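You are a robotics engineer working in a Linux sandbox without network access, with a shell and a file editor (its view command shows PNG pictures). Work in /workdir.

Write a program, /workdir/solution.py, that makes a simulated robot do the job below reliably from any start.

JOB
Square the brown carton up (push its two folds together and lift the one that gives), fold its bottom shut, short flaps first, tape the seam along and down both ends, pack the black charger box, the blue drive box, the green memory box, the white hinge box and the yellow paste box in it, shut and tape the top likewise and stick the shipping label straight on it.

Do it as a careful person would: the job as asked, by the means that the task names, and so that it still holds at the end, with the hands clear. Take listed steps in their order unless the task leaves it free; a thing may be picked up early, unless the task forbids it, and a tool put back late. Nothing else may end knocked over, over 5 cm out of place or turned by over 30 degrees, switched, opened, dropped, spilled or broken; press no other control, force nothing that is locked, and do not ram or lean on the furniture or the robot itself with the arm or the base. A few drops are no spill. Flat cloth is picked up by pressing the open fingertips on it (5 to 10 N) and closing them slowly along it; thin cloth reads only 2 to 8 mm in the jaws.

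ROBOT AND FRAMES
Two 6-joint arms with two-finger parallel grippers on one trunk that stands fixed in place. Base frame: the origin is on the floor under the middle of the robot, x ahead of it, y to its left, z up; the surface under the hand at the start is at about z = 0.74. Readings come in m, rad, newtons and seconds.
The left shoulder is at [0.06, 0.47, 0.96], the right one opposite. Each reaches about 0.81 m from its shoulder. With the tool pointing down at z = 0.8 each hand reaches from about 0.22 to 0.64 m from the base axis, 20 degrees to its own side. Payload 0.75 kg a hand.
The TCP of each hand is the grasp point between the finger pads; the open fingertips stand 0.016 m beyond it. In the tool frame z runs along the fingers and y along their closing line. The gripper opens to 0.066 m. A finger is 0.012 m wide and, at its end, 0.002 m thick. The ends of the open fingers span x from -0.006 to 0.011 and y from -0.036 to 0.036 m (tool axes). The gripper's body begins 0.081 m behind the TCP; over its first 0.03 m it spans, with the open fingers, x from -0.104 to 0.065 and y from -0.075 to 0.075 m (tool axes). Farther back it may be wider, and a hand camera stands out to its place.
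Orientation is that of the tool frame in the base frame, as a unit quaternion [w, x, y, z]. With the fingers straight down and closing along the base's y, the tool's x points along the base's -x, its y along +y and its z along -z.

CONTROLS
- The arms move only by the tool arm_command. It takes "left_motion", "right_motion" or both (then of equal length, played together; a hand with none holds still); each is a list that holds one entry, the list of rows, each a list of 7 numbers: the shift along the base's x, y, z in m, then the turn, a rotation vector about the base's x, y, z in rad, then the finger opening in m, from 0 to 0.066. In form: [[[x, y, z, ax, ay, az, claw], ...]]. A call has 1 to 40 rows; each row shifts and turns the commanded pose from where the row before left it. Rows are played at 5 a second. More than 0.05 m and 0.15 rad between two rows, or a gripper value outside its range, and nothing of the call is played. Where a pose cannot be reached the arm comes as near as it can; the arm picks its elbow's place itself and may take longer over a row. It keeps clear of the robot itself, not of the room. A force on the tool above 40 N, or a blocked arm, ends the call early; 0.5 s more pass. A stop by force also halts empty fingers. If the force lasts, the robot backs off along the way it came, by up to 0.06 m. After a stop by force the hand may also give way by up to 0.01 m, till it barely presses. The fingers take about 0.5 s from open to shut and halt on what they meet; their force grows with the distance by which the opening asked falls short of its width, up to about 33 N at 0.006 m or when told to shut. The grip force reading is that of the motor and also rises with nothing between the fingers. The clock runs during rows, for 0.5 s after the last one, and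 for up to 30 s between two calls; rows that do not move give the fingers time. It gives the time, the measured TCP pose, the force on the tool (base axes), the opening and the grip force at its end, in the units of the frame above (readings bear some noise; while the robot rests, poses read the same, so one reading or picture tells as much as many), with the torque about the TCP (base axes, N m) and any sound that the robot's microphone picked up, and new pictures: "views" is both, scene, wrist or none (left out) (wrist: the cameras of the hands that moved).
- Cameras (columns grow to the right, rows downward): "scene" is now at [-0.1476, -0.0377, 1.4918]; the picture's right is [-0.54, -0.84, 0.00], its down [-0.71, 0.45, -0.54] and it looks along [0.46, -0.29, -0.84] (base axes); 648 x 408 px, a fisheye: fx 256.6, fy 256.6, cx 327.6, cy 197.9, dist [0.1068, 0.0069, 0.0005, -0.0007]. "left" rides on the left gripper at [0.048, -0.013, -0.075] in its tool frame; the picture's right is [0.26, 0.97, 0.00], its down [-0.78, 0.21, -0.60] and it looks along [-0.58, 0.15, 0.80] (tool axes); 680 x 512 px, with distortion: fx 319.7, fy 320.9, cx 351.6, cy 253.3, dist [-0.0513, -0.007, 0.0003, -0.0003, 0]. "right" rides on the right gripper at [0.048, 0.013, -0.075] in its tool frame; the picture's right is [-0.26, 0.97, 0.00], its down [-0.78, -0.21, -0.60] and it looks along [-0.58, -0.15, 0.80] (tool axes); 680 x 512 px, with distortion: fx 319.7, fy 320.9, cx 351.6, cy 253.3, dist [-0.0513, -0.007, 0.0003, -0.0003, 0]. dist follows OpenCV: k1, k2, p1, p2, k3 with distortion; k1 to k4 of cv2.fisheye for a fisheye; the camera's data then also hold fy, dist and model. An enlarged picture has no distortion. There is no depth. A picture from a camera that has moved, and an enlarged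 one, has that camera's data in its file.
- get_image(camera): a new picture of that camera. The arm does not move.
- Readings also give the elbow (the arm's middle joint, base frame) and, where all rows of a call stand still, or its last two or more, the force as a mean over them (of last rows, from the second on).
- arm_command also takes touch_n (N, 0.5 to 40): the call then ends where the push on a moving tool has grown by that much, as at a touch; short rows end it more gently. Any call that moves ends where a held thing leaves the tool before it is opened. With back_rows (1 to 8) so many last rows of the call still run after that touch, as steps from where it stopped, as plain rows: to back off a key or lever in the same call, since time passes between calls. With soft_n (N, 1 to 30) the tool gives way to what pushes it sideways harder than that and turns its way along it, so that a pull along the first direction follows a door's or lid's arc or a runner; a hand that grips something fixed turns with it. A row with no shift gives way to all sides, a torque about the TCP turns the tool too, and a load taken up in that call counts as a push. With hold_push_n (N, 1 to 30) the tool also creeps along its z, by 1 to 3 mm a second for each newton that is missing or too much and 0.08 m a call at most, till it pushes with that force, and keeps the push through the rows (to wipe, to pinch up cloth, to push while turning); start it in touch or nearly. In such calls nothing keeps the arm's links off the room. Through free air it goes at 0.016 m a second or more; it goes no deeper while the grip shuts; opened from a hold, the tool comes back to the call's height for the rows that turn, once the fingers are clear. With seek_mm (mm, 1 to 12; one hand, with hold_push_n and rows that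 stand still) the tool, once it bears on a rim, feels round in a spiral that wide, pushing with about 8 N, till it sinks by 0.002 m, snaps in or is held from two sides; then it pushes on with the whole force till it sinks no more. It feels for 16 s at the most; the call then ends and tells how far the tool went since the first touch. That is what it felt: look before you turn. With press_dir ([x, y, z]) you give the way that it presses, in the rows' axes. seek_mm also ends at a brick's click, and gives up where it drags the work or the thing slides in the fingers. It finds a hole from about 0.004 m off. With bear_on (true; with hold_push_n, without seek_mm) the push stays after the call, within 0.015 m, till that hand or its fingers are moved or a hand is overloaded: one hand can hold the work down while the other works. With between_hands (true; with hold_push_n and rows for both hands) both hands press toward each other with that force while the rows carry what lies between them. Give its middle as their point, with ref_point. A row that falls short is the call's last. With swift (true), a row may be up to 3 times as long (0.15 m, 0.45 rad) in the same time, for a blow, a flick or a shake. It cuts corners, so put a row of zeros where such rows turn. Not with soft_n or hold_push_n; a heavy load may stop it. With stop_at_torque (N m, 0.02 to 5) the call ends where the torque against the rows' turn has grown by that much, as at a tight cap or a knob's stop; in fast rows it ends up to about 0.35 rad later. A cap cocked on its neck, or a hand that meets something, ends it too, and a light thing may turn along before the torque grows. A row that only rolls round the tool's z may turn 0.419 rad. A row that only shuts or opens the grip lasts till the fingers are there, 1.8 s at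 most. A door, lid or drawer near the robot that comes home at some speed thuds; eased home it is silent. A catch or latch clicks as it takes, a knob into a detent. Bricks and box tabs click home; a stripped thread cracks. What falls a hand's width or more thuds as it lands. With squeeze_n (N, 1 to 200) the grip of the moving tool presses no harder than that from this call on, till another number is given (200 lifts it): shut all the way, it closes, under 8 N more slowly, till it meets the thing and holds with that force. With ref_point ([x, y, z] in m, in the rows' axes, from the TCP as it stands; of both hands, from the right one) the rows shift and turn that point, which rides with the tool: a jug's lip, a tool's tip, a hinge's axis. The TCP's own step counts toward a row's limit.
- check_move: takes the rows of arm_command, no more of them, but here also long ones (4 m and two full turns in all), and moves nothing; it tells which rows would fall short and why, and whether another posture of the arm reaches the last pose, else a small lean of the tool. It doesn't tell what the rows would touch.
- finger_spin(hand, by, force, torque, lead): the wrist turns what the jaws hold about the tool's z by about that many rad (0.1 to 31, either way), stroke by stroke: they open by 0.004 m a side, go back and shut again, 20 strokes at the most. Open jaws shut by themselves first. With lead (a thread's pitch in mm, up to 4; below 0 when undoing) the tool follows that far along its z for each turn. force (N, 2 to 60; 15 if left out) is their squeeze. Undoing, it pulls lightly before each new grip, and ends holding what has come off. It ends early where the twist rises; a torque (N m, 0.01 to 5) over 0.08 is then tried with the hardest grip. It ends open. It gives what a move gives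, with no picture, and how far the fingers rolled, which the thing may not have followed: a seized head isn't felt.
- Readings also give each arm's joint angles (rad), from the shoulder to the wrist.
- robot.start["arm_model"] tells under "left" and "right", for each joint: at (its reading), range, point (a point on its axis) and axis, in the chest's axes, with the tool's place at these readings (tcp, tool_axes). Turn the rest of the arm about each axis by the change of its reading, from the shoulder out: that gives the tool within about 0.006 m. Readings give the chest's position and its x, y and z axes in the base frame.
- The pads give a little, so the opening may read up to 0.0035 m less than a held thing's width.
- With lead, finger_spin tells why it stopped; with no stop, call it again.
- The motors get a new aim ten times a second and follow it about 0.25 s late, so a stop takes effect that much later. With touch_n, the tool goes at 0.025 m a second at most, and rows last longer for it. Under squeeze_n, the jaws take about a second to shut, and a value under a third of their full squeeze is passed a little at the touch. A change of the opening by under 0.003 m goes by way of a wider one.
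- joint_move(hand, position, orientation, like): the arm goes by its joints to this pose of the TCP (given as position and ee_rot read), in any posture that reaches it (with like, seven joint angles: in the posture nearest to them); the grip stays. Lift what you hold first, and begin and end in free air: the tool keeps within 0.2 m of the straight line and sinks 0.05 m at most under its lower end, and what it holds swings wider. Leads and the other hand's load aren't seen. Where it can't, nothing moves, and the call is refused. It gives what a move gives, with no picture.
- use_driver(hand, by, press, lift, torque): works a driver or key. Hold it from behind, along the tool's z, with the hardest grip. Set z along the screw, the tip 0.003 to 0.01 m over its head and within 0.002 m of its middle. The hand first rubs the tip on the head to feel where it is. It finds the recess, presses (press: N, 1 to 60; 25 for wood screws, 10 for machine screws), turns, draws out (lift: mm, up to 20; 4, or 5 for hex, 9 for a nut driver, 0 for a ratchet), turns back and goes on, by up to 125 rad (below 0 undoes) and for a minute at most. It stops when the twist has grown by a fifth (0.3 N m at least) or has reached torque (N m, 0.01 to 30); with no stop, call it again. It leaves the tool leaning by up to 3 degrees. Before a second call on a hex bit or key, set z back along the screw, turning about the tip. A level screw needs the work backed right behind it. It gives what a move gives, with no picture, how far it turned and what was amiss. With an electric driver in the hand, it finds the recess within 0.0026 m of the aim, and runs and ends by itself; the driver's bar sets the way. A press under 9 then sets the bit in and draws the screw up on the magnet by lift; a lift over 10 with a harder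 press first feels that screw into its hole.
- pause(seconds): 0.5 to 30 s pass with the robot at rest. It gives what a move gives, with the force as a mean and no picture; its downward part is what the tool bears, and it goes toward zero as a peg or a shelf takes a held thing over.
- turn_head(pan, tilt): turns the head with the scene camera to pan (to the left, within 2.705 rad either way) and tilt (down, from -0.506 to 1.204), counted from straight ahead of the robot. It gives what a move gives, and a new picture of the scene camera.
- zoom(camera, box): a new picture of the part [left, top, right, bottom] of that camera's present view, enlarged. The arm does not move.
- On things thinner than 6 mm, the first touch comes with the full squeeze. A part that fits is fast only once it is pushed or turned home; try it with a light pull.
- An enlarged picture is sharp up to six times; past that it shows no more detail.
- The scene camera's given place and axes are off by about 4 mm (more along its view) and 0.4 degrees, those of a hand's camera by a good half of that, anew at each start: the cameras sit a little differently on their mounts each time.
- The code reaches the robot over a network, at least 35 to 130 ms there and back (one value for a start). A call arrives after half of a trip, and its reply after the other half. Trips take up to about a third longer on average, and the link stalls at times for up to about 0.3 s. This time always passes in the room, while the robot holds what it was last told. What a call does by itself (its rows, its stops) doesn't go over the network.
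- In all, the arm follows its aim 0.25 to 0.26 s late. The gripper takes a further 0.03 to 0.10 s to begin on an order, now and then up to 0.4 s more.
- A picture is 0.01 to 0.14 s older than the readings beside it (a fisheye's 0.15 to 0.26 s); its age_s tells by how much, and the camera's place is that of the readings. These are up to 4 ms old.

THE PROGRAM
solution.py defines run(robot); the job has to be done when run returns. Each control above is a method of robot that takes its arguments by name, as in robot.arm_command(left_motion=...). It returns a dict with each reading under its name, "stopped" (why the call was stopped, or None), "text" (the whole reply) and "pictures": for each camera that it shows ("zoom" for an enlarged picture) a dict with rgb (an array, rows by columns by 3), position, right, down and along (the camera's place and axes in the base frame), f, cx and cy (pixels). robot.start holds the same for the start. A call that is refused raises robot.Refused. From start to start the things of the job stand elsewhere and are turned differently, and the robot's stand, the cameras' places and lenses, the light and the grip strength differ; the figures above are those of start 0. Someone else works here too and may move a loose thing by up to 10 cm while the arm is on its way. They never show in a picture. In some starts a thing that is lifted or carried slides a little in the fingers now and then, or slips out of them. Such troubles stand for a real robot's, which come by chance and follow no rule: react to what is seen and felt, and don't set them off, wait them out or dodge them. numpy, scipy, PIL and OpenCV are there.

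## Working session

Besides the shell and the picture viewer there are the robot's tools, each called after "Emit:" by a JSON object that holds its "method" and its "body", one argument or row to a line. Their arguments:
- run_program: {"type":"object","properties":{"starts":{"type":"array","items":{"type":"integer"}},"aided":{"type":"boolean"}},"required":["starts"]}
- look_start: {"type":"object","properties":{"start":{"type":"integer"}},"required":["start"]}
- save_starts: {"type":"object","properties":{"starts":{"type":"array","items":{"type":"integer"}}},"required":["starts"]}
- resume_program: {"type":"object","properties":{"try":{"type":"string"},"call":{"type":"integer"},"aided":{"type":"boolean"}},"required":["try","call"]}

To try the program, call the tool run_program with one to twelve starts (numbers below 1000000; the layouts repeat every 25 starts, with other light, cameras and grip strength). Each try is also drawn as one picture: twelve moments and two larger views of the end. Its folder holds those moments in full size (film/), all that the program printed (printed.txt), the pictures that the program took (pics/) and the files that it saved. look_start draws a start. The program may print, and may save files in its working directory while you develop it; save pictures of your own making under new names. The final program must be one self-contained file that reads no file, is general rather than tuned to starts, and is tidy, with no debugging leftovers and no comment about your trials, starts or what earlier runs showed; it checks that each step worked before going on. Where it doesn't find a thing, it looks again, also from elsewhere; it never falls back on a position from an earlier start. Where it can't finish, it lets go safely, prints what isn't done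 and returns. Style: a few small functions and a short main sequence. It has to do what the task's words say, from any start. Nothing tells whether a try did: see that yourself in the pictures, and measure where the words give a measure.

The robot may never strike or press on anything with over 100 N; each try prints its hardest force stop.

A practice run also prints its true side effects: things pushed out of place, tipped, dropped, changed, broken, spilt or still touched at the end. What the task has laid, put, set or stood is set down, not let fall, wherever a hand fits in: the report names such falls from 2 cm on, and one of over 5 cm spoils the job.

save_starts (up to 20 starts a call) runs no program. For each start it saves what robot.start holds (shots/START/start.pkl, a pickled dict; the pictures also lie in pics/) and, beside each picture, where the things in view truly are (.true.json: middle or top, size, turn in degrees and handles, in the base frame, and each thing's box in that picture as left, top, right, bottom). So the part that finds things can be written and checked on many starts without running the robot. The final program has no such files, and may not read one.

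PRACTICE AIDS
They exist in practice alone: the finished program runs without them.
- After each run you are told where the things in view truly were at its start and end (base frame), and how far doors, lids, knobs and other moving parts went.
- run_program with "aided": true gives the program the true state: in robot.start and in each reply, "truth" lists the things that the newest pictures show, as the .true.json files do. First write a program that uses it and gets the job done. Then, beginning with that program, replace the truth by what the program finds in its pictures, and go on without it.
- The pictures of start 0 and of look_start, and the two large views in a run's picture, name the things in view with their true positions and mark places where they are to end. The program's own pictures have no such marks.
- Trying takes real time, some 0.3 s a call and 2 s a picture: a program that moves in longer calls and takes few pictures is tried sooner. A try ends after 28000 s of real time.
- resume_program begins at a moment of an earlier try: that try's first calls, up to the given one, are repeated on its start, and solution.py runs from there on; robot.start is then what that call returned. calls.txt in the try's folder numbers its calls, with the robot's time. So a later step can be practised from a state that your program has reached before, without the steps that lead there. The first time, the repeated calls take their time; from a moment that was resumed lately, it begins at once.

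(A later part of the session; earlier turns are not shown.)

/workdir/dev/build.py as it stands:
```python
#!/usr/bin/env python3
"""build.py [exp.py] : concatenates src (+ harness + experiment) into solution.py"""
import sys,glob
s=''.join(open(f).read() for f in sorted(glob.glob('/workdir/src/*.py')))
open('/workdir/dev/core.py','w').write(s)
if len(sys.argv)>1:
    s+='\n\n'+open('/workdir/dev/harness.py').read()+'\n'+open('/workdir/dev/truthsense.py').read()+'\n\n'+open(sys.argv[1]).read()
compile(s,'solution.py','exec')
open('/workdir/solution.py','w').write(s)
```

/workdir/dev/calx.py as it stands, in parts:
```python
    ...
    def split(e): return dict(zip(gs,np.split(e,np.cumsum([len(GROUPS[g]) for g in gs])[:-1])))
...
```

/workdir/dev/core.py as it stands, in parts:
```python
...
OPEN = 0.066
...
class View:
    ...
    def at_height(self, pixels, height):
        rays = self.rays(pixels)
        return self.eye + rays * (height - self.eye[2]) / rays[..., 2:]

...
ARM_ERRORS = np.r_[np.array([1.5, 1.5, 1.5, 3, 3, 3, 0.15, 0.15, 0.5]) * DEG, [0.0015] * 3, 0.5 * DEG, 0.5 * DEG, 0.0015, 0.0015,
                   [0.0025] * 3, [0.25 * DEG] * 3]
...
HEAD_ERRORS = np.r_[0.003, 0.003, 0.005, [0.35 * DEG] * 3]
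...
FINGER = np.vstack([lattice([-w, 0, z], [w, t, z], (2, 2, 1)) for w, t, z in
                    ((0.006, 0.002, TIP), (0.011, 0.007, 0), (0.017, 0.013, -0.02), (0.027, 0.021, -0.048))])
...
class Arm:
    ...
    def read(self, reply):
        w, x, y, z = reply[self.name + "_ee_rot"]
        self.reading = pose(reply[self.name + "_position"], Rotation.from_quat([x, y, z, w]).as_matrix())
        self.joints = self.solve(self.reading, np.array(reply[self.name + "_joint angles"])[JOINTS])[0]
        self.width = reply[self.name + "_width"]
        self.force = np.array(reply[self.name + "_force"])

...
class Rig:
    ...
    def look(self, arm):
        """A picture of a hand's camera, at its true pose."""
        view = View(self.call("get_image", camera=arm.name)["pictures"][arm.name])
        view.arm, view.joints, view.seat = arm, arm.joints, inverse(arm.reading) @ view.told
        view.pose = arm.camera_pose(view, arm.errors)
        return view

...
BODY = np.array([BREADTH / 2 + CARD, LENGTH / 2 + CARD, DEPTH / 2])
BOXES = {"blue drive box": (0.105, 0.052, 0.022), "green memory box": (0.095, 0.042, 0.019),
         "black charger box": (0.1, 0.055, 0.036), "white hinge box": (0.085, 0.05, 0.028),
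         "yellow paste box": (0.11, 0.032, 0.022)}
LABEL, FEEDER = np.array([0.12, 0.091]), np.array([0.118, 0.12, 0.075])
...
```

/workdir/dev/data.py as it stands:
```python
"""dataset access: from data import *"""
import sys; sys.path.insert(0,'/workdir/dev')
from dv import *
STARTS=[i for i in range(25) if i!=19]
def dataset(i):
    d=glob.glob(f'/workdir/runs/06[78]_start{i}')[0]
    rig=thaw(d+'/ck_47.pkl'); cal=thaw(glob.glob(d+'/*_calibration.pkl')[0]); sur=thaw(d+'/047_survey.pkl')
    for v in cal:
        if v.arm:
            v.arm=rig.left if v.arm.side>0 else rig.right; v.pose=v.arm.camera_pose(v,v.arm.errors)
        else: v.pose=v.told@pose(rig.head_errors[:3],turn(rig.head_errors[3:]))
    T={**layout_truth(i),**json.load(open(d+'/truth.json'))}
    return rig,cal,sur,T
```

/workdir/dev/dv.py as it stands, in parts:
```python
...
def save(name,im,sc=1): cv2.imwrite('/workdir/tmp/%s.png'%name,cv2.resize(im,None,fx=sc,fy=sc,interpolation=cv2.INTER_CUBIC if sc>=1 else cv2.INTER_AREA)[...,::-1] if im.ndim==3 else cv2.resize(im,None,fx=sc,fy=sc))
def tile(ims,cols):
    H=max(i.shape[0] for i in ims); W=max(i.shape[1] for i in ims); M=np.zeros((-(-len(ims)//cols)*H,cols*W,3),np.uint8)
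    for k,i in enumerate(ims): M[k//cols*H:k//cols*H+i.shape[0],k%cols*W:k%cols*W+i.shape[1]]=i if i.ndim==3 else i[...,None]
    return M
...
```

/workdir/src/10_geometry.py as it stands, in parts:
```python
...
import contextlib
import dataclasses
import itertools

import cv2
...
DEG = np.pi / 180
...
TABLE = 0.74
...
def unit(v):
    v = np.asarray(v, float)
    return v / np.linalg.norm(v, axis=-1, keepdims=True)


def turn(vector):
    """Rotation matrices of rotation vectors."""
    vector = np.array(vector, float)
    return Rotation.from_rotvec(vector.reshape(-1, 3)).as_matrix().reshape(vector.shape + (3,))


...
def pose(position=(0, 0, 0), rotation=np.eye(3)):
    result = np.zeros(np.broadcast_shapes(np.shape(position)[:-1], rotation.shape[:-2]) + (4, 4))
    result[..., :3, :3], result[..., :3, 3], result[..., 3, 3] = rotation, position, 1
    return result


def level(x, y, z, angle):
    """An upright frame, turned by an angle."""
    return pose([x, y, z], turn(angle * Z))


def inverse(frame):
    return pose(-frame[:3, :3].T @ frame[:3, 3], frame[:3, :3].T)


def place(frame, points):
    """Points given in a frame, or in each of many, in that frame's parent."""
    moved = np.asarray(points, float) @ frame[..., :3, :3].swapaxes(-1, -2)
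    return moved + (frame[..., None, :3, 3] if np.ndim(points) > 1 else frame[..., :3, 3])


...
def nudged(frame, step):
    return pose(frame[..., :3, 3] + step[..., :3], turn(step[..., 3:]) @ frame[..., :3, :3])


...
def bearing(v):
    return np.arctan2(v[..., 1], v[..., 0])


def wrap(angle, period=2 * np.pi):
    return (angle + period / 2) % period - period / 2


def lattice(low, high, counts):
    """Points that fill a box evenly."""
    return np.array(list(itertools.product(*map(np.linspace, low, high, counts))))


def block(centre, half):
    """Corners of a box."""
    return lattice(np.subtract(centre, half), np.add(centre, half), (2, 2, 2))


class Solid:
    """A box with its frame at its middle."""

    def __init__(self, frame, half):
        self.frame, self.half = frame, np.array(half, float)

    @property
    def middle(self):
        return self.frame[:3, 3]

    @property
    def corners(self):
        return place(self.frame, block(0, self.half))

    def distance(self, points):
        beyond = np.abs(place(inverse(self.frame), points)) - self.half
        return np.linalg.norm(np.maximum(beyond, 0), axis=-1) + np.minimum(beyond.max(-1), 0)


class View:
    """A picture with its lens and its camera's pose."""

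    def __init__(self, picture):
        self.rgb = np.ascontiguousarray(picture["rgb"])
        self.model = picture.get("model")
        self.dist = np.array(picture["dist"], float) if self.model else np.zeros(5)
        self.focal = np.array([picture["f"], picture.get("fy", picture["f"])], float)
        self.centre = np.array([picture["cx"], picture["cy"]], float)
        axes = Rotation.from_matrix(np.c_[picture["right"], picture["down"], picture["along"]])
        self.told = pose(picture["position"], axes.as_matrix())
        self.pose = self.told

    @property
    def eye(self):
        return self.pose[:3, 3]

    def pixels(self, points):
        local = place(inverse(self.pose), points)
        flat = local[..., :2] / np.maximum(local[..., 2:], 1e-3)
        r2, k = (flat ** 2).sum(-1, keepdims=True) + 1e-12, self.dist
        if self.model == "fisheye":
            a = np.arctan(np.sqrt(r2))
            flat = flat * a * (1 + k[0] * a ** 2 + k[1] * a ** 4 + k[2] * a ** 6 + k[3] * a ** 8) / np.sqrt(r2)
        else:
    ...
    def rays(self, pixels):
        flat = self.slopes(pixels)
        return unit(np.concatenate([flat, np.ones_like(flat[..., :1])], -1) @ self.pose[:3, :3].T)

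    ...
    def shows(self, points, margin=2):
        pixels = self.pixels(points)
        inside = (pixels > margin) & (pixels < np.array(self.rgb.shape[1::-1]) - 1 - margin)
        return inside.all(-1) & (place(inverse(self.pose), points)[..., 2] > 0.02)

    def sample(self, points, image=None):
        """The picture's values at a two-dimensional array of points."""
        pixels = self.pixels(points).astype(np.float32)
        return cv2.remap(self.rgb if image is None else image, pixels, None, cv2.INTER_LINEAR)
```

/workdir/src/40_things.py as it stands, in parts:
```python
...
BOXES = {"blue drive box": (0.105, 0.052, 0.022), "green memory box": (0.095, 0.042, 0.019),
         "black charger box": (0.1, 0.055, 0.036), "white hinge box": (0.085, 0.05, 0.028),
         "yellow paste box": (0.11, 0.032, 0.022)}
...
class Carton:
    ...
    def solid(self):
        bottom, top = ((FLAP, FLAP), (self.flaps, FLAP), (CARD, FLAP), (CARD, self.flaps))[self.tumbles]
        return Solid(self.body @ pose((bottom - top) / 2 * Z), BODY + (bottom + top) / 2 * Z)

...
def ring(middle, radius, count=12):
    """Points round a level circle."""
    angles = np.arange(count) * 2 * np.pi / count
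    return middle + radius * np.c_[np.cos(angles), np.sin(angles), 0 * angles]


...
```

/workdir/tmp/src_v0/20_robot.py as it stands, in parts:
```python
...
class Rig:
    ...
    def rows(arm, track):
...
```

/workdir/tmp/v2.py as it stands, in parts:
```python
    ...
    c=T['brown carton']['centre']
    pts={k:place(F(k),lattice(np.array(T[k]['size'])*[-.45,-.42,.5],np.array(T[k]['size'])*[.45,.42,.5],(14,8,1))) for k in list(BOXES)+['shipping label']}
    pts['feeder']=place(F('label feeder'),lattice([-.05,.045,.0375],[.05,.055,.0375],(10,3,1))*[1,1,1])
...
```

View /workdir/tmp/a.png

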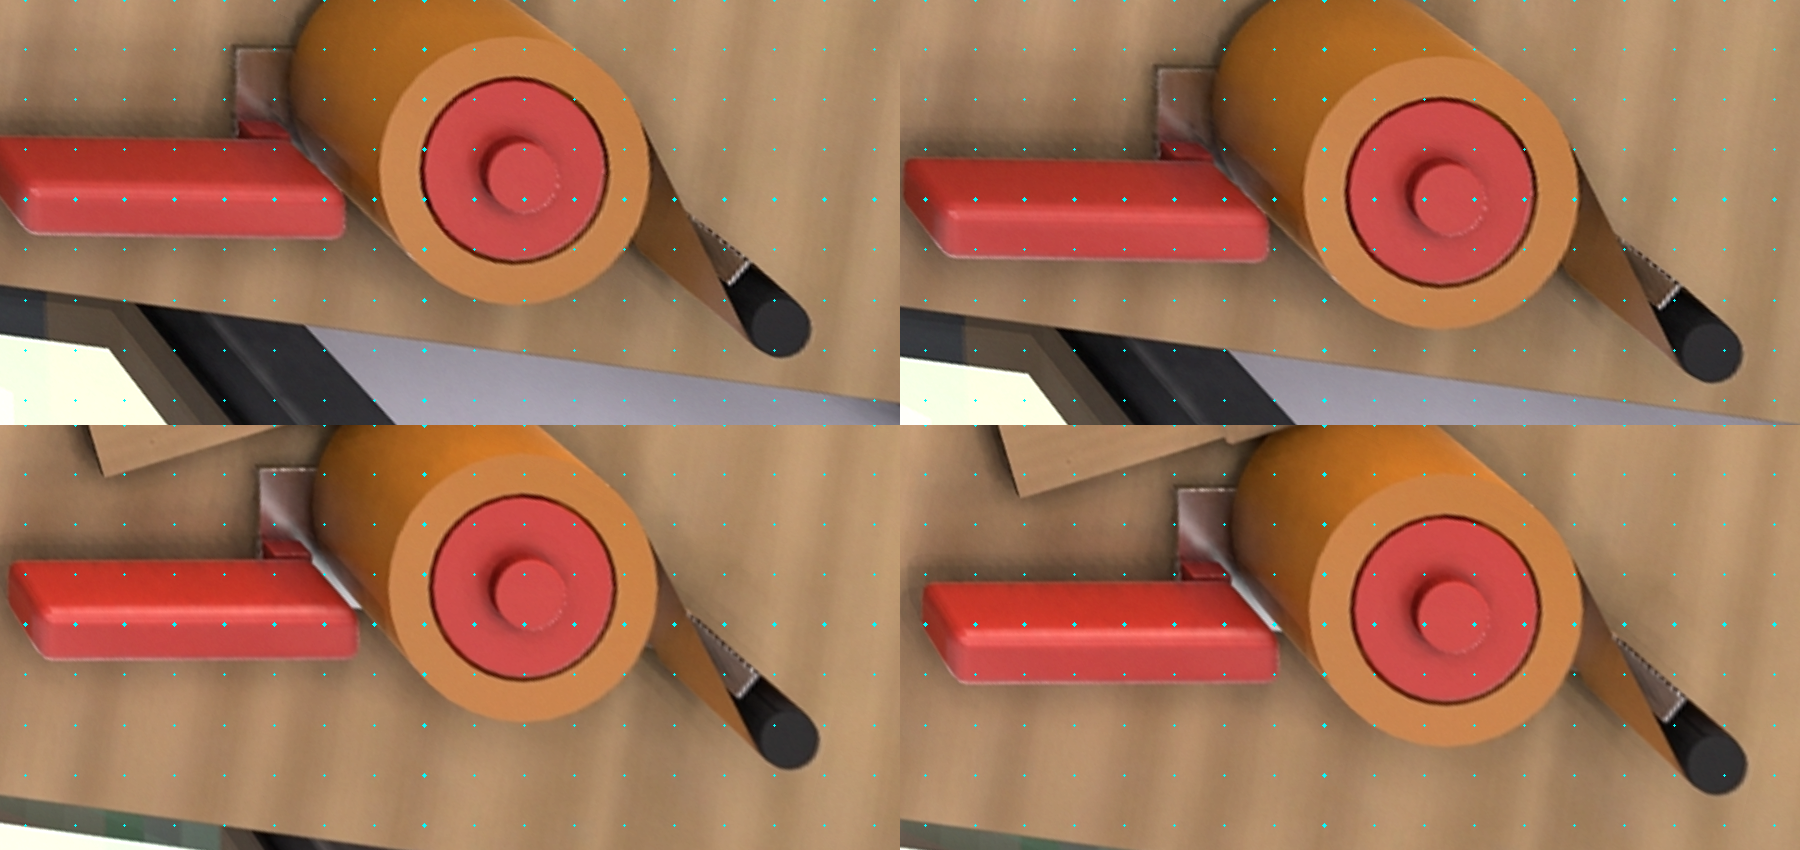

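```bash
cd /workdir && python3 - <<'E'
import re
p='src/10_geometry.py'; s=open(p).read()
s=s.replace('''        return np.linalg.norm(np.maximum(beyond, 0), axis=-1) + np.minimum(beyond.max(-1), 0)

''','''        return np.linalg.norm(np.maximum(beyond, 0), axis=-1) + np.minimum(beyond.max(-1), 0)

    def hides(self, eye, points):
        """Whether it stands between an eye and points."""
        begin, ends = place(inverse(self.frame), eye), place(inverse(self.frame), points)
        shares = np.array([(side * (self.half - 0.0008) - begin) / (ends - begin + 1e-9) for side in (-1, 1)])
        return np.maximum(shares.min(0).max(-1), 0) < np.minimum(shares.max(0).min(-1), 1)

    def edges(self, step):
        """Pairs of points a millimetre apart along its edges."""
        ends = [(a, b) for a, b in itertools.combinations(block(0, self.half), 2) if (a != b).sum() == 1]
        points = [[a + (b - a) * (k + 0.5) / count + shift * unit(b - a) for shift in (0, 0.001)] for a, b in ends
                  for count in [round(np.linalg.norm(b - a) / step)] for k in range(count)]
        return place(self.frame, points)


class Disc(Solid):
    """A flat round face."""

    def __init__(self, middle, radius):
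        super().__init__(pose(middle), [0.8 * radius, 0.8 * radius, 0.001])
        self.radius = radius

    def edges(self, step):
        return np.stack([ring(self.middle, self.radius, 32, shift / self.radius) for shift in (0, 0.001)], 1)

''')
s=s.replace('''class Solid:''','''def ring(middle, radius, count=12, begin=0.0):
    """Points round a level circle."""
    angles = begin + np.arange(count) * 2 * np.pi / count
    return middle + radius * np.c_[np.cos(angles), np.sin(angles), 0 * angles]


class Solid:''')
s=s.replace('''    def sample(self, points, image=None):
        """The picture's values at a two-dimensional array of points."""
        pixels = self.pixels(points).astype(np.float32)
        return cv2.remap(self.rgb if image is None else image, pixels, None, cv2.INTER_LINEAR)
''','''    def sample(self, points, image=None):
        """The picture's values at a two-dimensional array of points."""
        pixels = self.pixels(points).astype(np.float32)
        return cv2.remap(self.rgb if image is None else image, pixels, None, cv2.INTER_LINEAR)

    @functools.cached_property
    def tones(self):
        """Lightness, red over green and green over blue, as logarithms, against the table's; unknown where blind."""
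        logs = np.log(cv2.GaussianBlur(self.rgb.astype(np.float32), (0, 0), 1) + 4)
        tones = logs @ np.float32([[1 / 3, 1, 0], [1 / 3, -1, 1], [1 / 3, 0, -1]]) - np.float32(self.balance)
        for points in self.blind:
            cv2.fillConvexPoly(tones, cv2.convexHull(self.pixels(points).astype(np.int32)), (np.nan,) * 3)
        return tones

    def tones_at(self, pixels):
        return cv2.remap(self.tones, pixels.astype(np.float32), None, cv2.INTER_LINEAR, borderValue=(np.nan,) * 3)
''')
s=s.replace('''        self.pose = self.told

''','''        self.pose, self.balance, self.blind = self.told, 0, []

''')
s=s.replace("import dataclasses\n","import dataclasses\nimport functools\n")
open(p,'w').write(s)
p='src/40_things.py'; s=open(p).read()
s=re.sub(r'def ring\(.*?\n\n\n','',s,flags=re.S)
open(p,'w').write(s)
E
cat > src/45_seeing.py <<'E'


# ---------------------------------------------------------------- seeing

# The least and the greatest tones of each colour.
TINTS = {"brown": ((-1.4, -0.14, -0.14), (0.9, 0.14, 0.2)), "red": ((-1.5, 0.35, -0.7), (1, 3, 0)),
         "blue": ((-1.5, -3, -3), (1, -0.3, -0.52)), "green": ((-1.5, -3, -0.12), (1, -0.35, 3)),
         "yellow": ((-1.2, -0.25, 0.3), (1, 0.12, 4)), "orange": ((-1.2, 0.08, 0.04), (0.8, 0.5, 1.5)),
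         "white": ((0.0, -0.33, -0.42), (2, -0.08, -0.14)), "black": ((-5, -0.45, -0.55), (-0.3, -0.08, -0.14))}

Sighting = collections.namedtuple("Sighting", "score share frame")


def tinted(tones, low, high):
    """How surely tones lie between bounds."""
    return np.clip(np.minimum(tones - low, high - tones).min(-1) / 0.06 + 0.5, 0, 1)


class Look:
    """What a thing shows: the edges of its solids, each with the colour beside it (None: it only hides others)."""

    def __init__(self, parts, step):
        self.solids = [solid for solid, _ in parts]
        edges = [(solid.edges(step), TINTS[tint]) for solid, tint in parts if tint]
        self.edges = np.vstack([pairs for pairs, _ in edges])
        self.bounds = np.float32([bounds for pairs, bounds in edges for _ in pairs])

    def evidence(self, view, frame, frames, width):
        """For frames near the given one, how well each edge point in sight lies within a width of such an edge."""
        eye = place(inverse(frame), view.eye)
        seen = ~np.any([solid.hides(eye, self.edges[:, 0]) for solid in self.solids], axis=0)
        edges, (low, high) = self.edges[seen], self.bounds[seen].swapaxes(0, 1)
        way = np.diff(view.pixels(place(frame, edges)), axis=1)[:, 0] + 1e-9
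        reach = np.maximum(1.2, width * view.focal[0] / np.linalg.norm(edges[:, 0] - eye, axis=1))
        across = unit(way)[:, ::-1] * [1, -1] * reach[:, None]
        pixels = view.pixels(place(frames, edges[:, 0]))
        one, other = view.tones_at(pixels + across), view.tones_at(pixels - across)
        contrast = np.linalg.norm(one - other, axis=-1)
        return np.maximum(tinted(one, low, high), tinted(other, low, high)) * contrast / (contrast + 0.12)

    def score(self, views, frame, frames, width):
        """What cannot be seen counts neither for nor against a frame."""
        return sum(np.nansum(self.evidence(view, frame, frames, width) - 0.2, axis=1) for view in views) / len(self.edges)

    def fit(self, views, frame, spread, leash=0.0):
        """The best frame within about a spread of shifts and turns, in the frame's own axes."""
        chance, spread = np.random.default_rng(0), np.array(spread, float)
        middle, cover = np.zeros(6), np.eye(6)
        count = 60 * np.count_nonzero(spread)
        for width in np.geomspace(max(spread[:3].max() / 1.5, 0.0015), 0.0007, 3 + 2 * np.count_nonzero(spread)):
            steps = chance.multivariate_normal(middle, cover, count) * (spread > 0)
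            frames = frame @ nudged(np.eye(4), np.vstack([middle, steps]) * spread)
            scores = self.score(views, frames[0], frames[1:], width) - leash * (steps ** 2).sum(1)
            best = steps[np.argsort(-scores)[:count // 8]]
            middle, cover = best.mean(0), 0.3 * cover + np.cov(best.T)
        return self.judge(views, frame @ nudged(np.eye(4), middle * spread))

    def judge(self, views, frame):
        found = np.hstack([self.evidence(view, frame, frame[None], 0.0015)[0] for view in views])
        return Sighting(np.nansum(found - 0.2) / len(self.edges), np.nansum(found) / (np.isfinite(found).sum() + 10), frame)

    def search(self, view, spots, yaws, width, count=4):
        """The likeliest few level frames, well apart, of those at these spots and turns."""
        middle = spots.mean(0)
        scores = np.array([self.score([view], level(*middle, yaw), pose(spots, turn(yaw * Z)), width) for yaw in yaws])
        for _ in range(count):
            k, best = np.unravel_index(scores.argmax(), scores.shape)
            yield level(*spots[best], yaws[k])
            scores[np.ix_(np.abs(wrap(yaws - yaws[k])) < 0.6, np.linalg.norm(spots - spots[best], axis=1) < 0.03)] = -1
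E
cat >> dev/data.py <<'E'
def virtual(views,pts,size=648):
    """a synthetic scene zoom from tiles that share one eye"""
    eye=views[0].eye; r=unit(np.array(pts)-eye); al=unit(r.mean(0)); right=unit(np.cross(al,Z)); down=np.cross(al,right)
    q=np.c_[r@right,r@down]/(r@al)[:,None]; f=size/2/np.abs(q).max()
    v=View(dict(rgb=np.zeros((size,size,3),np.uint8),f=f,cx=size/2-.5,cy=size/2-.5,right=right,down=down,along=al,position=eye))
    P=eye+v.rays(np.stack(np.meshgrid(np.arange(size),np.arange(size)),-1).astype(float))
    for t in views[::-1]:
        m=t.shows(P); s=t.focal[0]/f; im=cv2.GaussianBlur(t.rgb,(0,0),0.4*s) if s>1.3 else t.rgb
        v.rgb[m]=t.sample(P,im)[m]
    v.balance=views[0].balance; v.arm=None
    return v
def balance(views):
    P=lattice([.25,-.5,TABLE],[.65,.25,TABLE],(20,30,1))
    for v in views: v.balance=0; v.blind=[]; v.__dict__.pop('tones',None)
    t=np.vstack([v.tones_at(v.pixels(P)[None])[0] for v in views]); t=t[tinted(t,(3.5,.08,.15),(5.5,.35,.5))>.5]; b=np.median(t,0)
    for v in views: v.balance=b; del v.tones
    return b
def show(v,look,frame,col=(255,0,255),im=None):
    im=v.rgb.copy() if im is None else im; eye=place(inverse(frame),v.eye)
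    seen=~np.any([s.hides(eye,look.edges[:,0]) for s in look.solids],0)
    for u in v.pixels(place(frame,look.edges[seen,0])):
        if np.abs(u).max()<5000: cv2.circle(im,tuple(int(x) for x in np.round(u*16)),14,col,-1,cv2.LINE_AA,4)
    return im
E
cat > tmp/v5.py <<'E'
import sys; sys.path.insert(0,'/workdir/dev')
from data import *
E_=[]
for i in STARTS:
    rig,cal,sur,T=dataset(i); balance(sur); t0=time.time()
    wide=virtual(sur,block([.48,-.05,.76],[.27,.55,.02])); out=[]
    for k,size in BOXES.items():
        h=np.array(size)/2; look=Look([(Solid(pose(),h),k.split()[0])],0.01)
        spots=lattice([.18,-.6,TABLE+h[2]],[.78,.48,0],(86,155,1))
        tn=tinted(wide.tones_at(wide.pixels(spots+h[2]*Z)[None])[0],*TINTS[k.split()[0]]); tn=ndimage.uniform_filter(np.nan_to_num(tn).reshape(86,155),5).ravel()
        S=[look.fit([wide],f,[.005,.005,0,0,0,.12]) for f in look.search(wide,spots[tn>.15],np.arange(-90,90,12)*DEG,0.005)]
        S.sort(key=lambda s:-s.score); s=S[0]
        z=virtual(sur,block(s.frame[:3,3],[.08,.08,.03])); s2=look.fit([z],s.frame,[.003,.003,0,0,0,.06])
        e=np.r_[(s2.frame[:2,3]-T[k]['centre'][:2])*1000,wrap(bearing(s2.frame[:3,0])-T[k]['yaw']*DEG,np.pi)/DEG]
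        other=[x.score for x in S if np.linalg.norm(x.frame[:3,3]-s.frame[:3,3])>.05]
        out.append('%s %4.0f%4.0f%4.0f %.2f/%.2f %.2f'%(k[:3],*e,s.score,max(other+[0]),s2.share))
    print(i,' | '.join(out),'%.1fs'%(time.time()-t0))
E
python3 dev/build.py && python3 tmp/v5.py
```

```text
0 blu    0  -2  -0 0.47/0.00 0.75 | gre   -1  -4  -1 0.47/0.00 0.72 | bla   -1  -1   0 0.36/0.34 0.63 | whi   -2  -5  -1 0.32/0.28 0.51 | yel   -4  -5  -0 0.48/0.00 0.75 13.8s
1 blu    5   1   0 0.46/0.00 0.68 | gre    6   3  -0 0.45/0.00 0.72 | bla   22 488  -3 0.34/0.32 0.54 | whi -164 360  65 0.27/0.26 0.43 | yel    8   2   1 0.48/0.00 0.75 13.5s
2 blu    4   1  -1 0.40/0.00 0.75 | gre    4   0   0 0.50/0.00 0.72 | bla    4   2  -0 0.32/0.16 0.53 | whi    3   0  -1 0.39/0.26 0.55 | yel    2  -0  -0 0.48/0.00 0.74 13.5s
3 blu   -7  -3  -0 0.41/0.00 0.73 | gre  -10  -5  -1 0.47/0.00 0.73 | bla   -6  -3  -1 0.39/0.32 0.70 | whi  -10  -5  -1 0.35/0.32 0.52 | yel  -12  -4  -0 0.48/0.00 0.75 15.2s
4 blu    2   3   0 0.41/0.00 0.73 | gre    1   4   0 0.48/0.00 0.62 | bla   -0   2   1 0.38/0.33 0.60 | whi    1   5   1 0.43/0.31 0.67 | yel    1   5   0 0.47/0.00 0.74 15.6s
5 blu    3   2   0 0.45/0.00 0.60 | gre    3   4   0 0.45/0.00 0.67 | bla    1   2  -1 0.32/0.18 0.53 | whi    4   4   0 0.37/0.32 0.56 | yel    5   4   0 0.48/0.00 0.75 16.1s
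6 blu   -2   3  -0 0.43/0.00 0.72 | gre   -4   4  -0 0.28/0.00 0.43 | bla   -1   1  -0 0.35/0.32 0.53 | whi   -1   4   0 0.37/0.20 0.57 | yel   -1   3   1 0.47/0.00 0.74 16.8s
7 blu    1  -1  -0 0.45/0.00 0.72 | gre    0  -2  -0 0.40/0.00 0.69 | bla  202-799  70 0.39/0.35 0.55 | whi    0  -1  -1 0.33/0.26 0.52 | yel   -2  -0  -0 0.47/0.00 0.72 16.2s
8 blu    4  -1  -0 0.44/0.00 0.74 | gre   28  -9  45 0.19/0.00 0.35 | bla   39 433  26 0.30/0.23 0.52 | whi    5  -2  -0 0.41/0.34 0.64 | yel    7  -4  -0 0.48/0.00 0.70 16.4s
9 blu   -8   2   0 0.45/0.00 0.73 | gre   -9   3  -0 0.49/0.00 0.74 | bla   -8   2   0 0.35/0.34 0.63 | whi   -9   3   0 0.43/0.28 0.55 | yel   -9   4   1 0.48/0.00 0.72 17.0s
10 blu   11   0   1 0.46/0.00 0.74 | gre   12   0  -0 0.52/0.00 0.75 | bla   10  -1  -0 0.41/0.33 0.64 | whi   13  -1  -0 0.33/0.28 0.53 | yel   11  -0  -0 0.47/0.00 0.73 16.8s
11 blu  -10  -1   0 0.48/0.00 0.58 | gre  -12   1   1 0.46/0.00 0.61 | bla  -11   0   0 0.27/0.19 0.55 | whi  -12  -0   1 0.30/0.28 0.54 | yel  -12   1  -0 0.49/0.00 0.72 17.6s
12 blu    6   2   0 0.39/0.00 0.73 | gre    5   2  -1 0.56/0.00 0.75 | bla    5   2   0 0.38/0.32 0.58 | whi    6   2  -0 0.28/0.27 0.51 | yel    5   0  -0 0.48/0.00 0.75 18.3s
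13 blu    2   4   1 0.32/0.00 0.73 | gre    5   6   1 0.46/0.00 0.71 | bla  352 360  86 0.16/0.11 0.34 | whi    6   5   0 0.44/0.28 0.65 | yel    6   4   0 0.50/0.00 0.74 16.7s
14 blu   -3  -0  -0 0.44/0.00 0.74 | gre   -5   0  -0 0.46/0.00 0.71 | bla  217-837  74 0.38/0.24 0.56 | whi   -5  -0   0 0.29/0.25 0.51 | yel   -5   1  -0 0.49/0.00 0.74 16.7s
15 blu  -10  -3   0 0.43/0.00 0.73 | gre  -13  -3  -0 0.47/0.00 0.72 | bla  -10  -2   1 0.37/0.33 0.58 | whi  -11  -2  -0 0.37/0.34 0.54 | yel  -13  -2   0 0.49/0.00 0.73 16.5s
16 blu   -0  -2   0 0.61/0.00 0.77 | gre   -0  -3  -1 0.47/0.00 0.73 | bla  -67 357  31 0.29/0.28 0.56 | whi    0  -3  -1 0.43/0.33 0.61 | yel   -1  -3   0 0.49/0.00 0.74 17.7s
17 blu   -4   2   0 0.45/0.00 0.73 | gre   -3   2   0 0.46/0.00 0.73 | bla   -4   1   0 0.34/0.18 0.54 | whi   -2   2   1 0.33/0.32 0.55 | yel   -1   2   0 0.49/0.00 0.74 15.9s
18 blu   -2   7   0 0.41/0.00 0.73 | gre   -3   5   1 0.61/0.00 0.76 | bla   -4   5   1 0.30/0.16 0.56 | whi   -1   7   1 0.32/0.30 0.51 | yel    1   6   0 0.48/0.00 0.71 14.6s
20 blu    3  -2  -1 0.46/0.00 0.69 | gre    2  -3   0 0.49/0.00 0.75 | bla    2  -1   0 0.36/0.21 0.51 | whi    2  -2   0 0.42/0.26 0.51 | yel   -0  -2   0 0.49/0.00 0.75 15.8s
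21 blu    1   3   0 0.47/0.00 0.75 | gre    4   3   1 0.47/0.00 0.73 | bla    2   2   1 0.37/0.15 0.71 | whi    4   2   1 0.44/0.32 0.62 | yel    5   2  -0 0.48/0.00 0.74 13.5s
22 blu    6   3  -1 0.44/0.00 0.73 | gre    4   0  -1 0.47/0.00 0.71 | bla    4   2   0 0.41/0.32 0.62 | whi    9   2  -1 0.34/0.30 0.47 | yel    4   0   0 0.47/0.00 0.72 13.7s
23 blu   -4   1   1 0.42/0.00 0.71 | gre   -5   1  -1 0.28/0.00 0.50 | bla   -5  -0  -0 0.23/0.16 0.47 | whi   -4   1   1 0.37/0.31 0.56 | yel   -4   0   0 0.49/0.00 0.75 13.6s
24 blu    4  -1  -1 0.45/0.00 0.75 | gre    4  -2  -0 0.44/0.00 0.70 | bla   41 357  -1 0.31/0.00 0.55 | whi    2  -2  -1 0.42/0.30 0.60 | yel    0  -2  -0 0.47/0.00 0.74 13.8s
```

```bash
cd /workdir && python3 - <<'E'
p='/workdir/src/45_seeing.py'; s=open(p).read()
s=s.replace('''    return np.clip(np.minimum(tones - low, high - tones).min(-1) / 0.06 + 0.5, 0, 1)''','''    inside = np.minimum(tones - np.float32(low), np.float32(high) - tones)
    return np.clip(np.minimum(np.minimum(inside[..., 0], inside[..., 1]), inside[..., 2]) / 0.06 + 0.5, 0, 1)''')
open(p,'w').write(s)
E
cat >> dev/data.py <<'E'
BLIND=np.vstack([FINGER*[1.15,1.15,1],lattice([-.03,-.004,-.062],[.03,.03,-.062],(2,2,1))])
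def prepared(i):
    rig,cal,sur,T=dataset(i); b=balance(sur)
    for v in cal:
        if not v.arm: v.balance=b; v.blind=[]
    for a in rig.arms:
        vs=[v for v in cal if v.arm is a]; balance(vs)
        for v in vs:
            tool=v.pose@inverse(v.seat); v.blind=[place(tool,(BLIND+OPEN/2*Y)*[1,s,1]) for s in (1,-1)]
    return rig,cal,sur,T
E
cat > tmp/v6.py <<'E'
import sys; sys.path.insert(0,'/workdir/dev')
from data import *
for i in map(int,sys.argv[1:]):
    rig,cal,sur,T=prepared(i); out=[]
    for k in ('blue drive box','shipping label','white hinge box','yellow paste box'):
        h=np.maximum(np.array(T[k]['size'])/2,0.0004); look=Look([(Solid(pose(),h),k.split()[0].replace('shipping','white'))],0.01)
        F=level(*T[k]['centre'],T[k]['yaw']*DEG); z=virtual(sur,block(F[:3,3],[.09,.09,.03]))
        S=look.fit([z],F,[.008,.008,0,0,0,.02]).frame; o='%s h%s'%(k[:2],np.round((S-F)[:2,3]*1000).astype(int))
        for a in rig.arms:
            vs=[v for v in cal if v.arm is a and look.judge([v],S).share+0*1>-1 and v.shows(S[:3,3],20) and np.isfinite(v.tones_at(v.pixels(S[None,None,:3,3]))).all()]
            if len(vs)>=2:
                s=look.fit(vs,S,[.005,.005,.005,0,0,.01]); o+=' %s%s'%(a.name[0],np.round((s.frame-F)[:3,3]*1000).astype(int))
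        out.append(o)
    print(i,' | '.join(out))
if len(sys.argv)==2: save('a',tile([np.where(np.isnan(v.tones),255,v.rgb).astype(np.uint8) for v in cal[:2]],2))
E
python3 dev/build.py && (python3 tmp/v6.py 3 9 10 11 15 & python3 tmp/v6.py 1 18 12 0 5; wait; python3 tmp/v6.py 8)
```

```text
1 bl h[5 1] l[5 1 1] r[ 6  1 -1] | sh h[4 2] l[4 2 0] r[4 2 0] | wh h[6 3] l[7 3 1] r[5 3 1] | ye h[8 2] l[ 9 -1 -2] r[11  1 -3]
18 bl h[-2  7] l[-1  6 -1] r[ 2 13 -2] | sh h[-4  6] l[-3  6  0] r[-3  5 -1] | wh h[-1  7] l[ 1  6 -1] r[ 1  8 -1] | ye h[1 6] l[ 2  5 -1] r[2 7 0]
12 bl h[6 3] l[5 1 0] r[  7  20 -12] | sh h[6 2] l[2 0 3] r[ 4 -2  2] | wh h[6 2] l[5 1 2] r[4 1 3] | ye h[5 0] l[ 7 -3 -2] r[4 1 1]
0 bl h[ 0 -2] l[ 0 -2  2] r[ 3  5 -5] | sh h[ 1 -3] l[-2 -3  2] r[-2 -3  2] | wh h[-2 -5] l[-3 -4  2] r[-3 -4  3] | ye h[-4 -5] l[-6 -4  3] r[-4 -4  1]
5 bl h[3 2] l[4 2 0] r[ 5  7 -4] | sh h[2 3] l[1 3 1] r[2 3 0] | wh h[4 4] l[4 3 0] r[4 3 1] | ye h[5 3] l[ 6 -2 -1] r[4 4 1]
3 bl h[-7 -3] l[-6 -3  0] r[-4  4 -5] | sh h[-8 -4] l[-7 -4 -1] r[-6 -4 -1] | wh h[-10  -5] l[-8 -5  0] r[-8 -5  0] | ye h[-12  -4] l[-11  -5  -1] r[-8 -6 -3]
9 bl h[-8  2] l[-6  2 -1] r[-4  7 -5] | sh h[-9  2] l[-8  3 -1] r[-7  2 -2] | wh h[-9  3] l[-4  2 -3] r[-4  3 -3] | ye h[-9  4] l[  7 -20 -12] r[-5  2 -3]
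10 bl h[11  0] l[11 -1  1] r[12  2  0] | sh h[12  0] l[9 1 2] r[9 0 2] | wh h[13 -1] l[12 -1  2] r[10  0  3] | ye h[11  0] l[15 -2 -1] r[11  1  2]
11 bl h[-10  -1] l[-8 -1 -2] r[-8  5 -7] | sh h[-11   0] l[-9  1 -1] r[-9  0 -2] | wh h[-12   0] l[-8  0 -2] r[-8  0 -3] | ye h[-12   1] l[-8 -2 -5] r[-8 -1 -3]
15 bl h[-10  -3] l[-9 -3 -1] r[-9  0 -3] | sh h[-10  -3] l[-11  -2   0] r[-12  -7   1] | wh h[-11  -2] l[-11  -1   1] r[-8 -2 -1] | ye h[-13  -2] l[-11  -5  -3] r[-11  -3  -1]
8 bl h[ 4 -1] l[ 3 -2  1] r[ 4  4 -7] | sh h[ 4 -2] l[ 2 -1  3] r[ 2 -2  2] | wh h[ 6 -2] l[ 5 -4  1] r[ 3 -2  2] | ye h[ 7 -4] l[  9 -18  -3] r[ 12 -10  -6]
```

View /workdir/tmp/a.png

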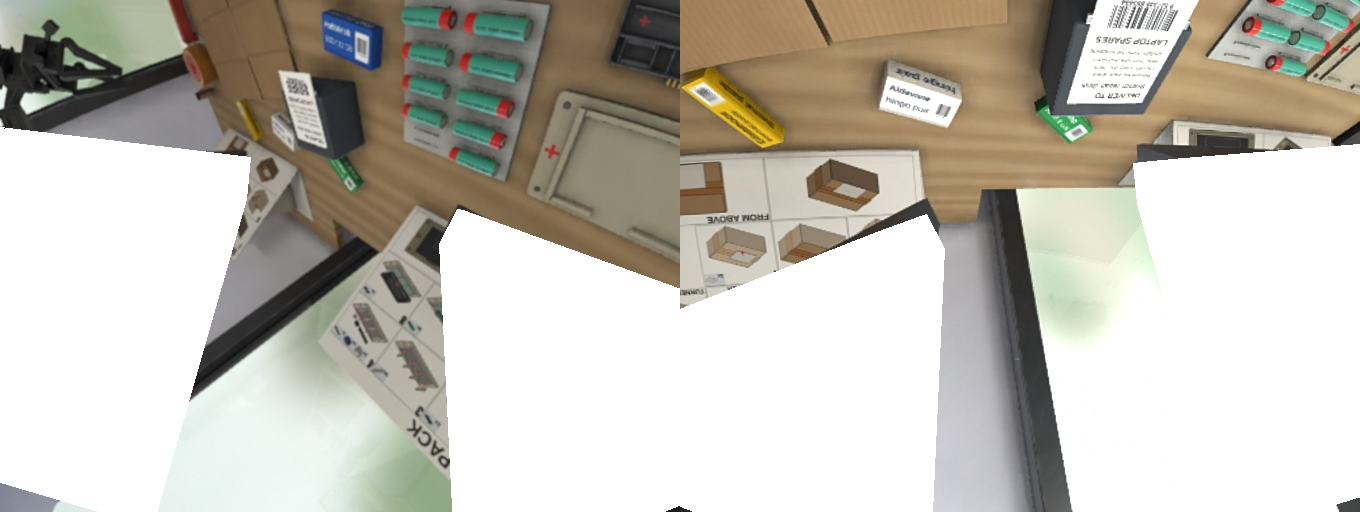

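```bash
cd /workdir && cat > tmp/v7.py <<'E'
import sys; sys.path.insert(0,'/workdir/dev')
from data import *
A=[];H=[];rows=[]
for i in STARTS:
    rig,cal,sur,T=prepared(i); A+=[a.errors/ARM_ERRORS for a in rig.arms]; H.append(rig.head_errors/HEAD_ERRORS)
    k='shipping label'; h=np.maximum(np.array(T[k]['size'])/2,0.0004); look=Look([(Solid(pose(),h),'white')],0.01)
    F=level(*T[k]['centre'],T[k]['yaw']*DEG); z=virtual(sur,block(F[:3,3],[.09,.09,.03])); S=look.fit([z],F,[.008,.008,0,0,0,.02]).frame
    v=sur[7]; u=v.pixels(S[:3,3]); v.pose=v.told; told=v.at_height(u,F[2,3])
    rows.append(np.r_[(S-F)[:2,3]*1000,(told-F[:3,3])[:2]*1000])
    print(i,np.round(rows[-1]).astype(int),np.round(rig.left.errors[:6]/DEG,1),np.round(rig.right.errors[:6]/DEG,1),np.round(rig.left.errors[9:12]*1000,1),np.round(rig.right.errors[9:12]*1000,1))
A=np.array(A); print('rms',np.round(np.sqrt((A**2).mean(0)),1)); print('mean',np.round(A.mean(0),1)); print('head',np.round(np.sqrt((np.array(H)**2).mean(0)),1)); print(np.array(rows).std(0))
E
python3 tmp/v7.py
```

```text
0 [ 1 -3 -4 -4] [ 0.2  0.1  0.1  1.  -0.9 -0.8] [-0.5 -0.3 -0.1  0.6  1.9  3. ] [-0.7  0.8 -0.1] [ 0.  -0.9  0.9]
1 [ 4  2  4 -7] [-1.3  0.   0.7  2.6 -1.3  2. ] [ 0.9  0.5 -0.5 -1.3 -2.1 -0.7] [ 0.3  0.9 -0.2] [-0.8 -0.7  0.6]
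2 [ 4  1  1 -4] [ 0.9 -0.2  0.  -2.1 -1.4 -1.7] [ 0.2  0.5  0.1 -1.4 -0.4  2.2] [-0.5 -0.8  0.1] [ 0.1 -0.   0.1]
3 [-8 -4 -3  5] [0.2 0.4 0.1 0.9 0.4 0.4] [ 0.4 -0.3 -0.2 -2.   3.4 -1.3] [-0.3  0.3 -0. ] [0.7 0.3 0.3]
4 [ 0  4 12  2] [-0.6 -0.3  0.3  0.8  0.5 -2.7] [-0.6  0.1  0.4  3.3 -1.5  0.3] [ 1.1  1.  -0.2] [-0.6 -0.3  0.2]
5 [  2   3 -15   6] [-0.   0.2  0.2 -0.4 -0.8  0. ] [ 0.3  0.5 -0.1 -0.2 -1.3  0.6] [-0.8  0.4 -0.2] [-0.5 -0.2  0. ]
6 [-2  3  7  6] [ 0.3 -0.2  0.1 -1.6  0.8 -0.7] [-0.9  0.2  0.1  3.4  0.6  2.5] [-0.   0.2 -0.4] [0.4 0.1 0.7]
7 [ 1 -1  2  1] [-0.9 -0.2 -0.2  3.3  0.1 -0.6] [-1.1  0.   0.1  2.4  0.6 -1.7] [0.3 1.2 0. ] [-0.5 -0.7  0.3]
8 [ 4 -2 11  2] [-0.3  0.   0.1  1.  -0.5  0.1] [ 0.7 -0.  -0.1 -2.8  0.4 -0.1] [ 0.1  0.6 -0.5] [-0.1  0.6  1. ]
9 [-9  2  3  0] [-0.   0.3  0.1 -0.8  1.8  3.5] [-0.2 -0.2  0.1  1.2  1.2  1. ] [ 0.6 -0.1  0.4] [ 0.1 -0.1  0. ]
10 [12  0  8  1] [-1.1  0.  -0.5  2.9 -1.7  0.1] [ 0.4  0.6  0.  -0.9 -3.6  2.6] [ 0.   1.  -0.6] [-0.5 -0.6  0.1]
11 [-11   0  -7  -8] [ 0.5 -0.1 -0.5 -1.4  3.2  2.3] [ 0.1 -0.2  0.3 -1.1  1.8 -0.4] [ 0.8 -0.5 -0.5] [0.2 0.7 0.7]
12 [6 2 6 0] [ 0.4  0.2 -0.2 -1.4 -1.3 -4.8] [-0.6 -0.3  0.1  1.5 -0.5  0.2] [-0.3 -0.6 -0.2] [0.2 0.3 0.5]
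13 [4 5 7 9] [ 0.1 -0.   0.1 -1.3 -0.2  1.5] [-0.5 -0.5  0.1  2.5 -1.3  2.3] [0.3 0.5 0.3] [-0.6 -0.3  0.1]
14 [-4  0  1  5] [-0.8 -0.2 -0.   2.3  1.2 -1. ] [ 1.   0.2  0.4 -2.7  0.1 -1. ] [ 1.   1.  -0.2] [-0.9  0.2  0.6]
15 [-10  -3   3   2] [-0.5  0.3  0.1  2.4  1.5  3.7] [ 0.2 -0.1 -0.8 -0.6  3.5  1.4] [0.1 1.1 0.3] [ 1.  -1.   0.3]
16 [ 1 -2  5 -9] [ 0.4 -0.1  0.3 -0.5 -1.3 -2.3] [-0.8 -0.1 -0.1  1.9  0.5  0.7] [-0.3 -0.5  0.3] [ 0.6 -0.7 -0.1]
17 [-4  2 -5  2] [-0.3 -0.2  0.4  0.8  1.2  3.5] [-0.2  0.1 -0.1  1.2  1.2 -2.3] [ 0.   1.1 -0.3] [-0.4 -0.7  0.8]
18 [-4  6  5  4] [ 0.   0.4 -0.3 -2.1  1.8 -0.6] [-0.5 -0.4  0.   3.4 -0.5  1.7] [ 1.   0.3 -0.1] [-0.5 -0.   0.1]
20 [ 4 -2  6 -5] [ 0.5  0.2 -0.2 -0.8 -1.3  0.2] [-0.3  0.2  0.  -0.2  0.7 -0.6] [-0.2 -0.6 -0. ] [0.  0.2 0.2]
21 [ 2  3 17  5] [ 0.4 -0.2 -0.4 -2.3  0.9 -1.6] [-0.2  0.   0.1  1.1 -0.5  0.4] [ 0.3 -0.3  0.6] [0.2 0.  0.3]
22 [  6   2 -13   4] [ 0.8 -0.1 -0.2 -2.2 -1.2  5.6] [-1.1  0.1  0.7  2.4 -0.4  1.4] [-1.5 -0.7 -0.7] [0.1 0.4 0.3]
23 [-4  1  0 -1] [-0.2 -0.2  0.2  0.4  0.9  0.6] [ 0.3  0.2  0.3 -0.5 -0.1  5.9] [0.  0.2 0.1] [-0.1 -0.3  0.4]
24 [ 5 -1  2  0] [ 0.   0.  -0.2  1.3 -1.8  2.7] [ 0.1  0.4  0.  -1.6  0.2  2.8] [-0.4  0.8 -0.6] [-0.1 -0.2  0.8]
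rms [0.4 0.2 0.2 0.6 0.5 0.7 0.2 0.3 0.4 0.4 0.4 0.3 0.4 0.7 0.3 0.4 0.6 0.5 1.1 0.6 0.5 0.3]
mean [-0.1  0.   0.   0.1  0.   0.2  0.1 -0.1 -0.2 -0.   0.   0.1  0.1 -0.1 -0.1  0.   0.3  0.2  0.2 -0.2  0.1  0.1]
head [0.8 0.8 1.  0.6 0.6 1.1]
[5.588 2.653 7.184 4.646]
```

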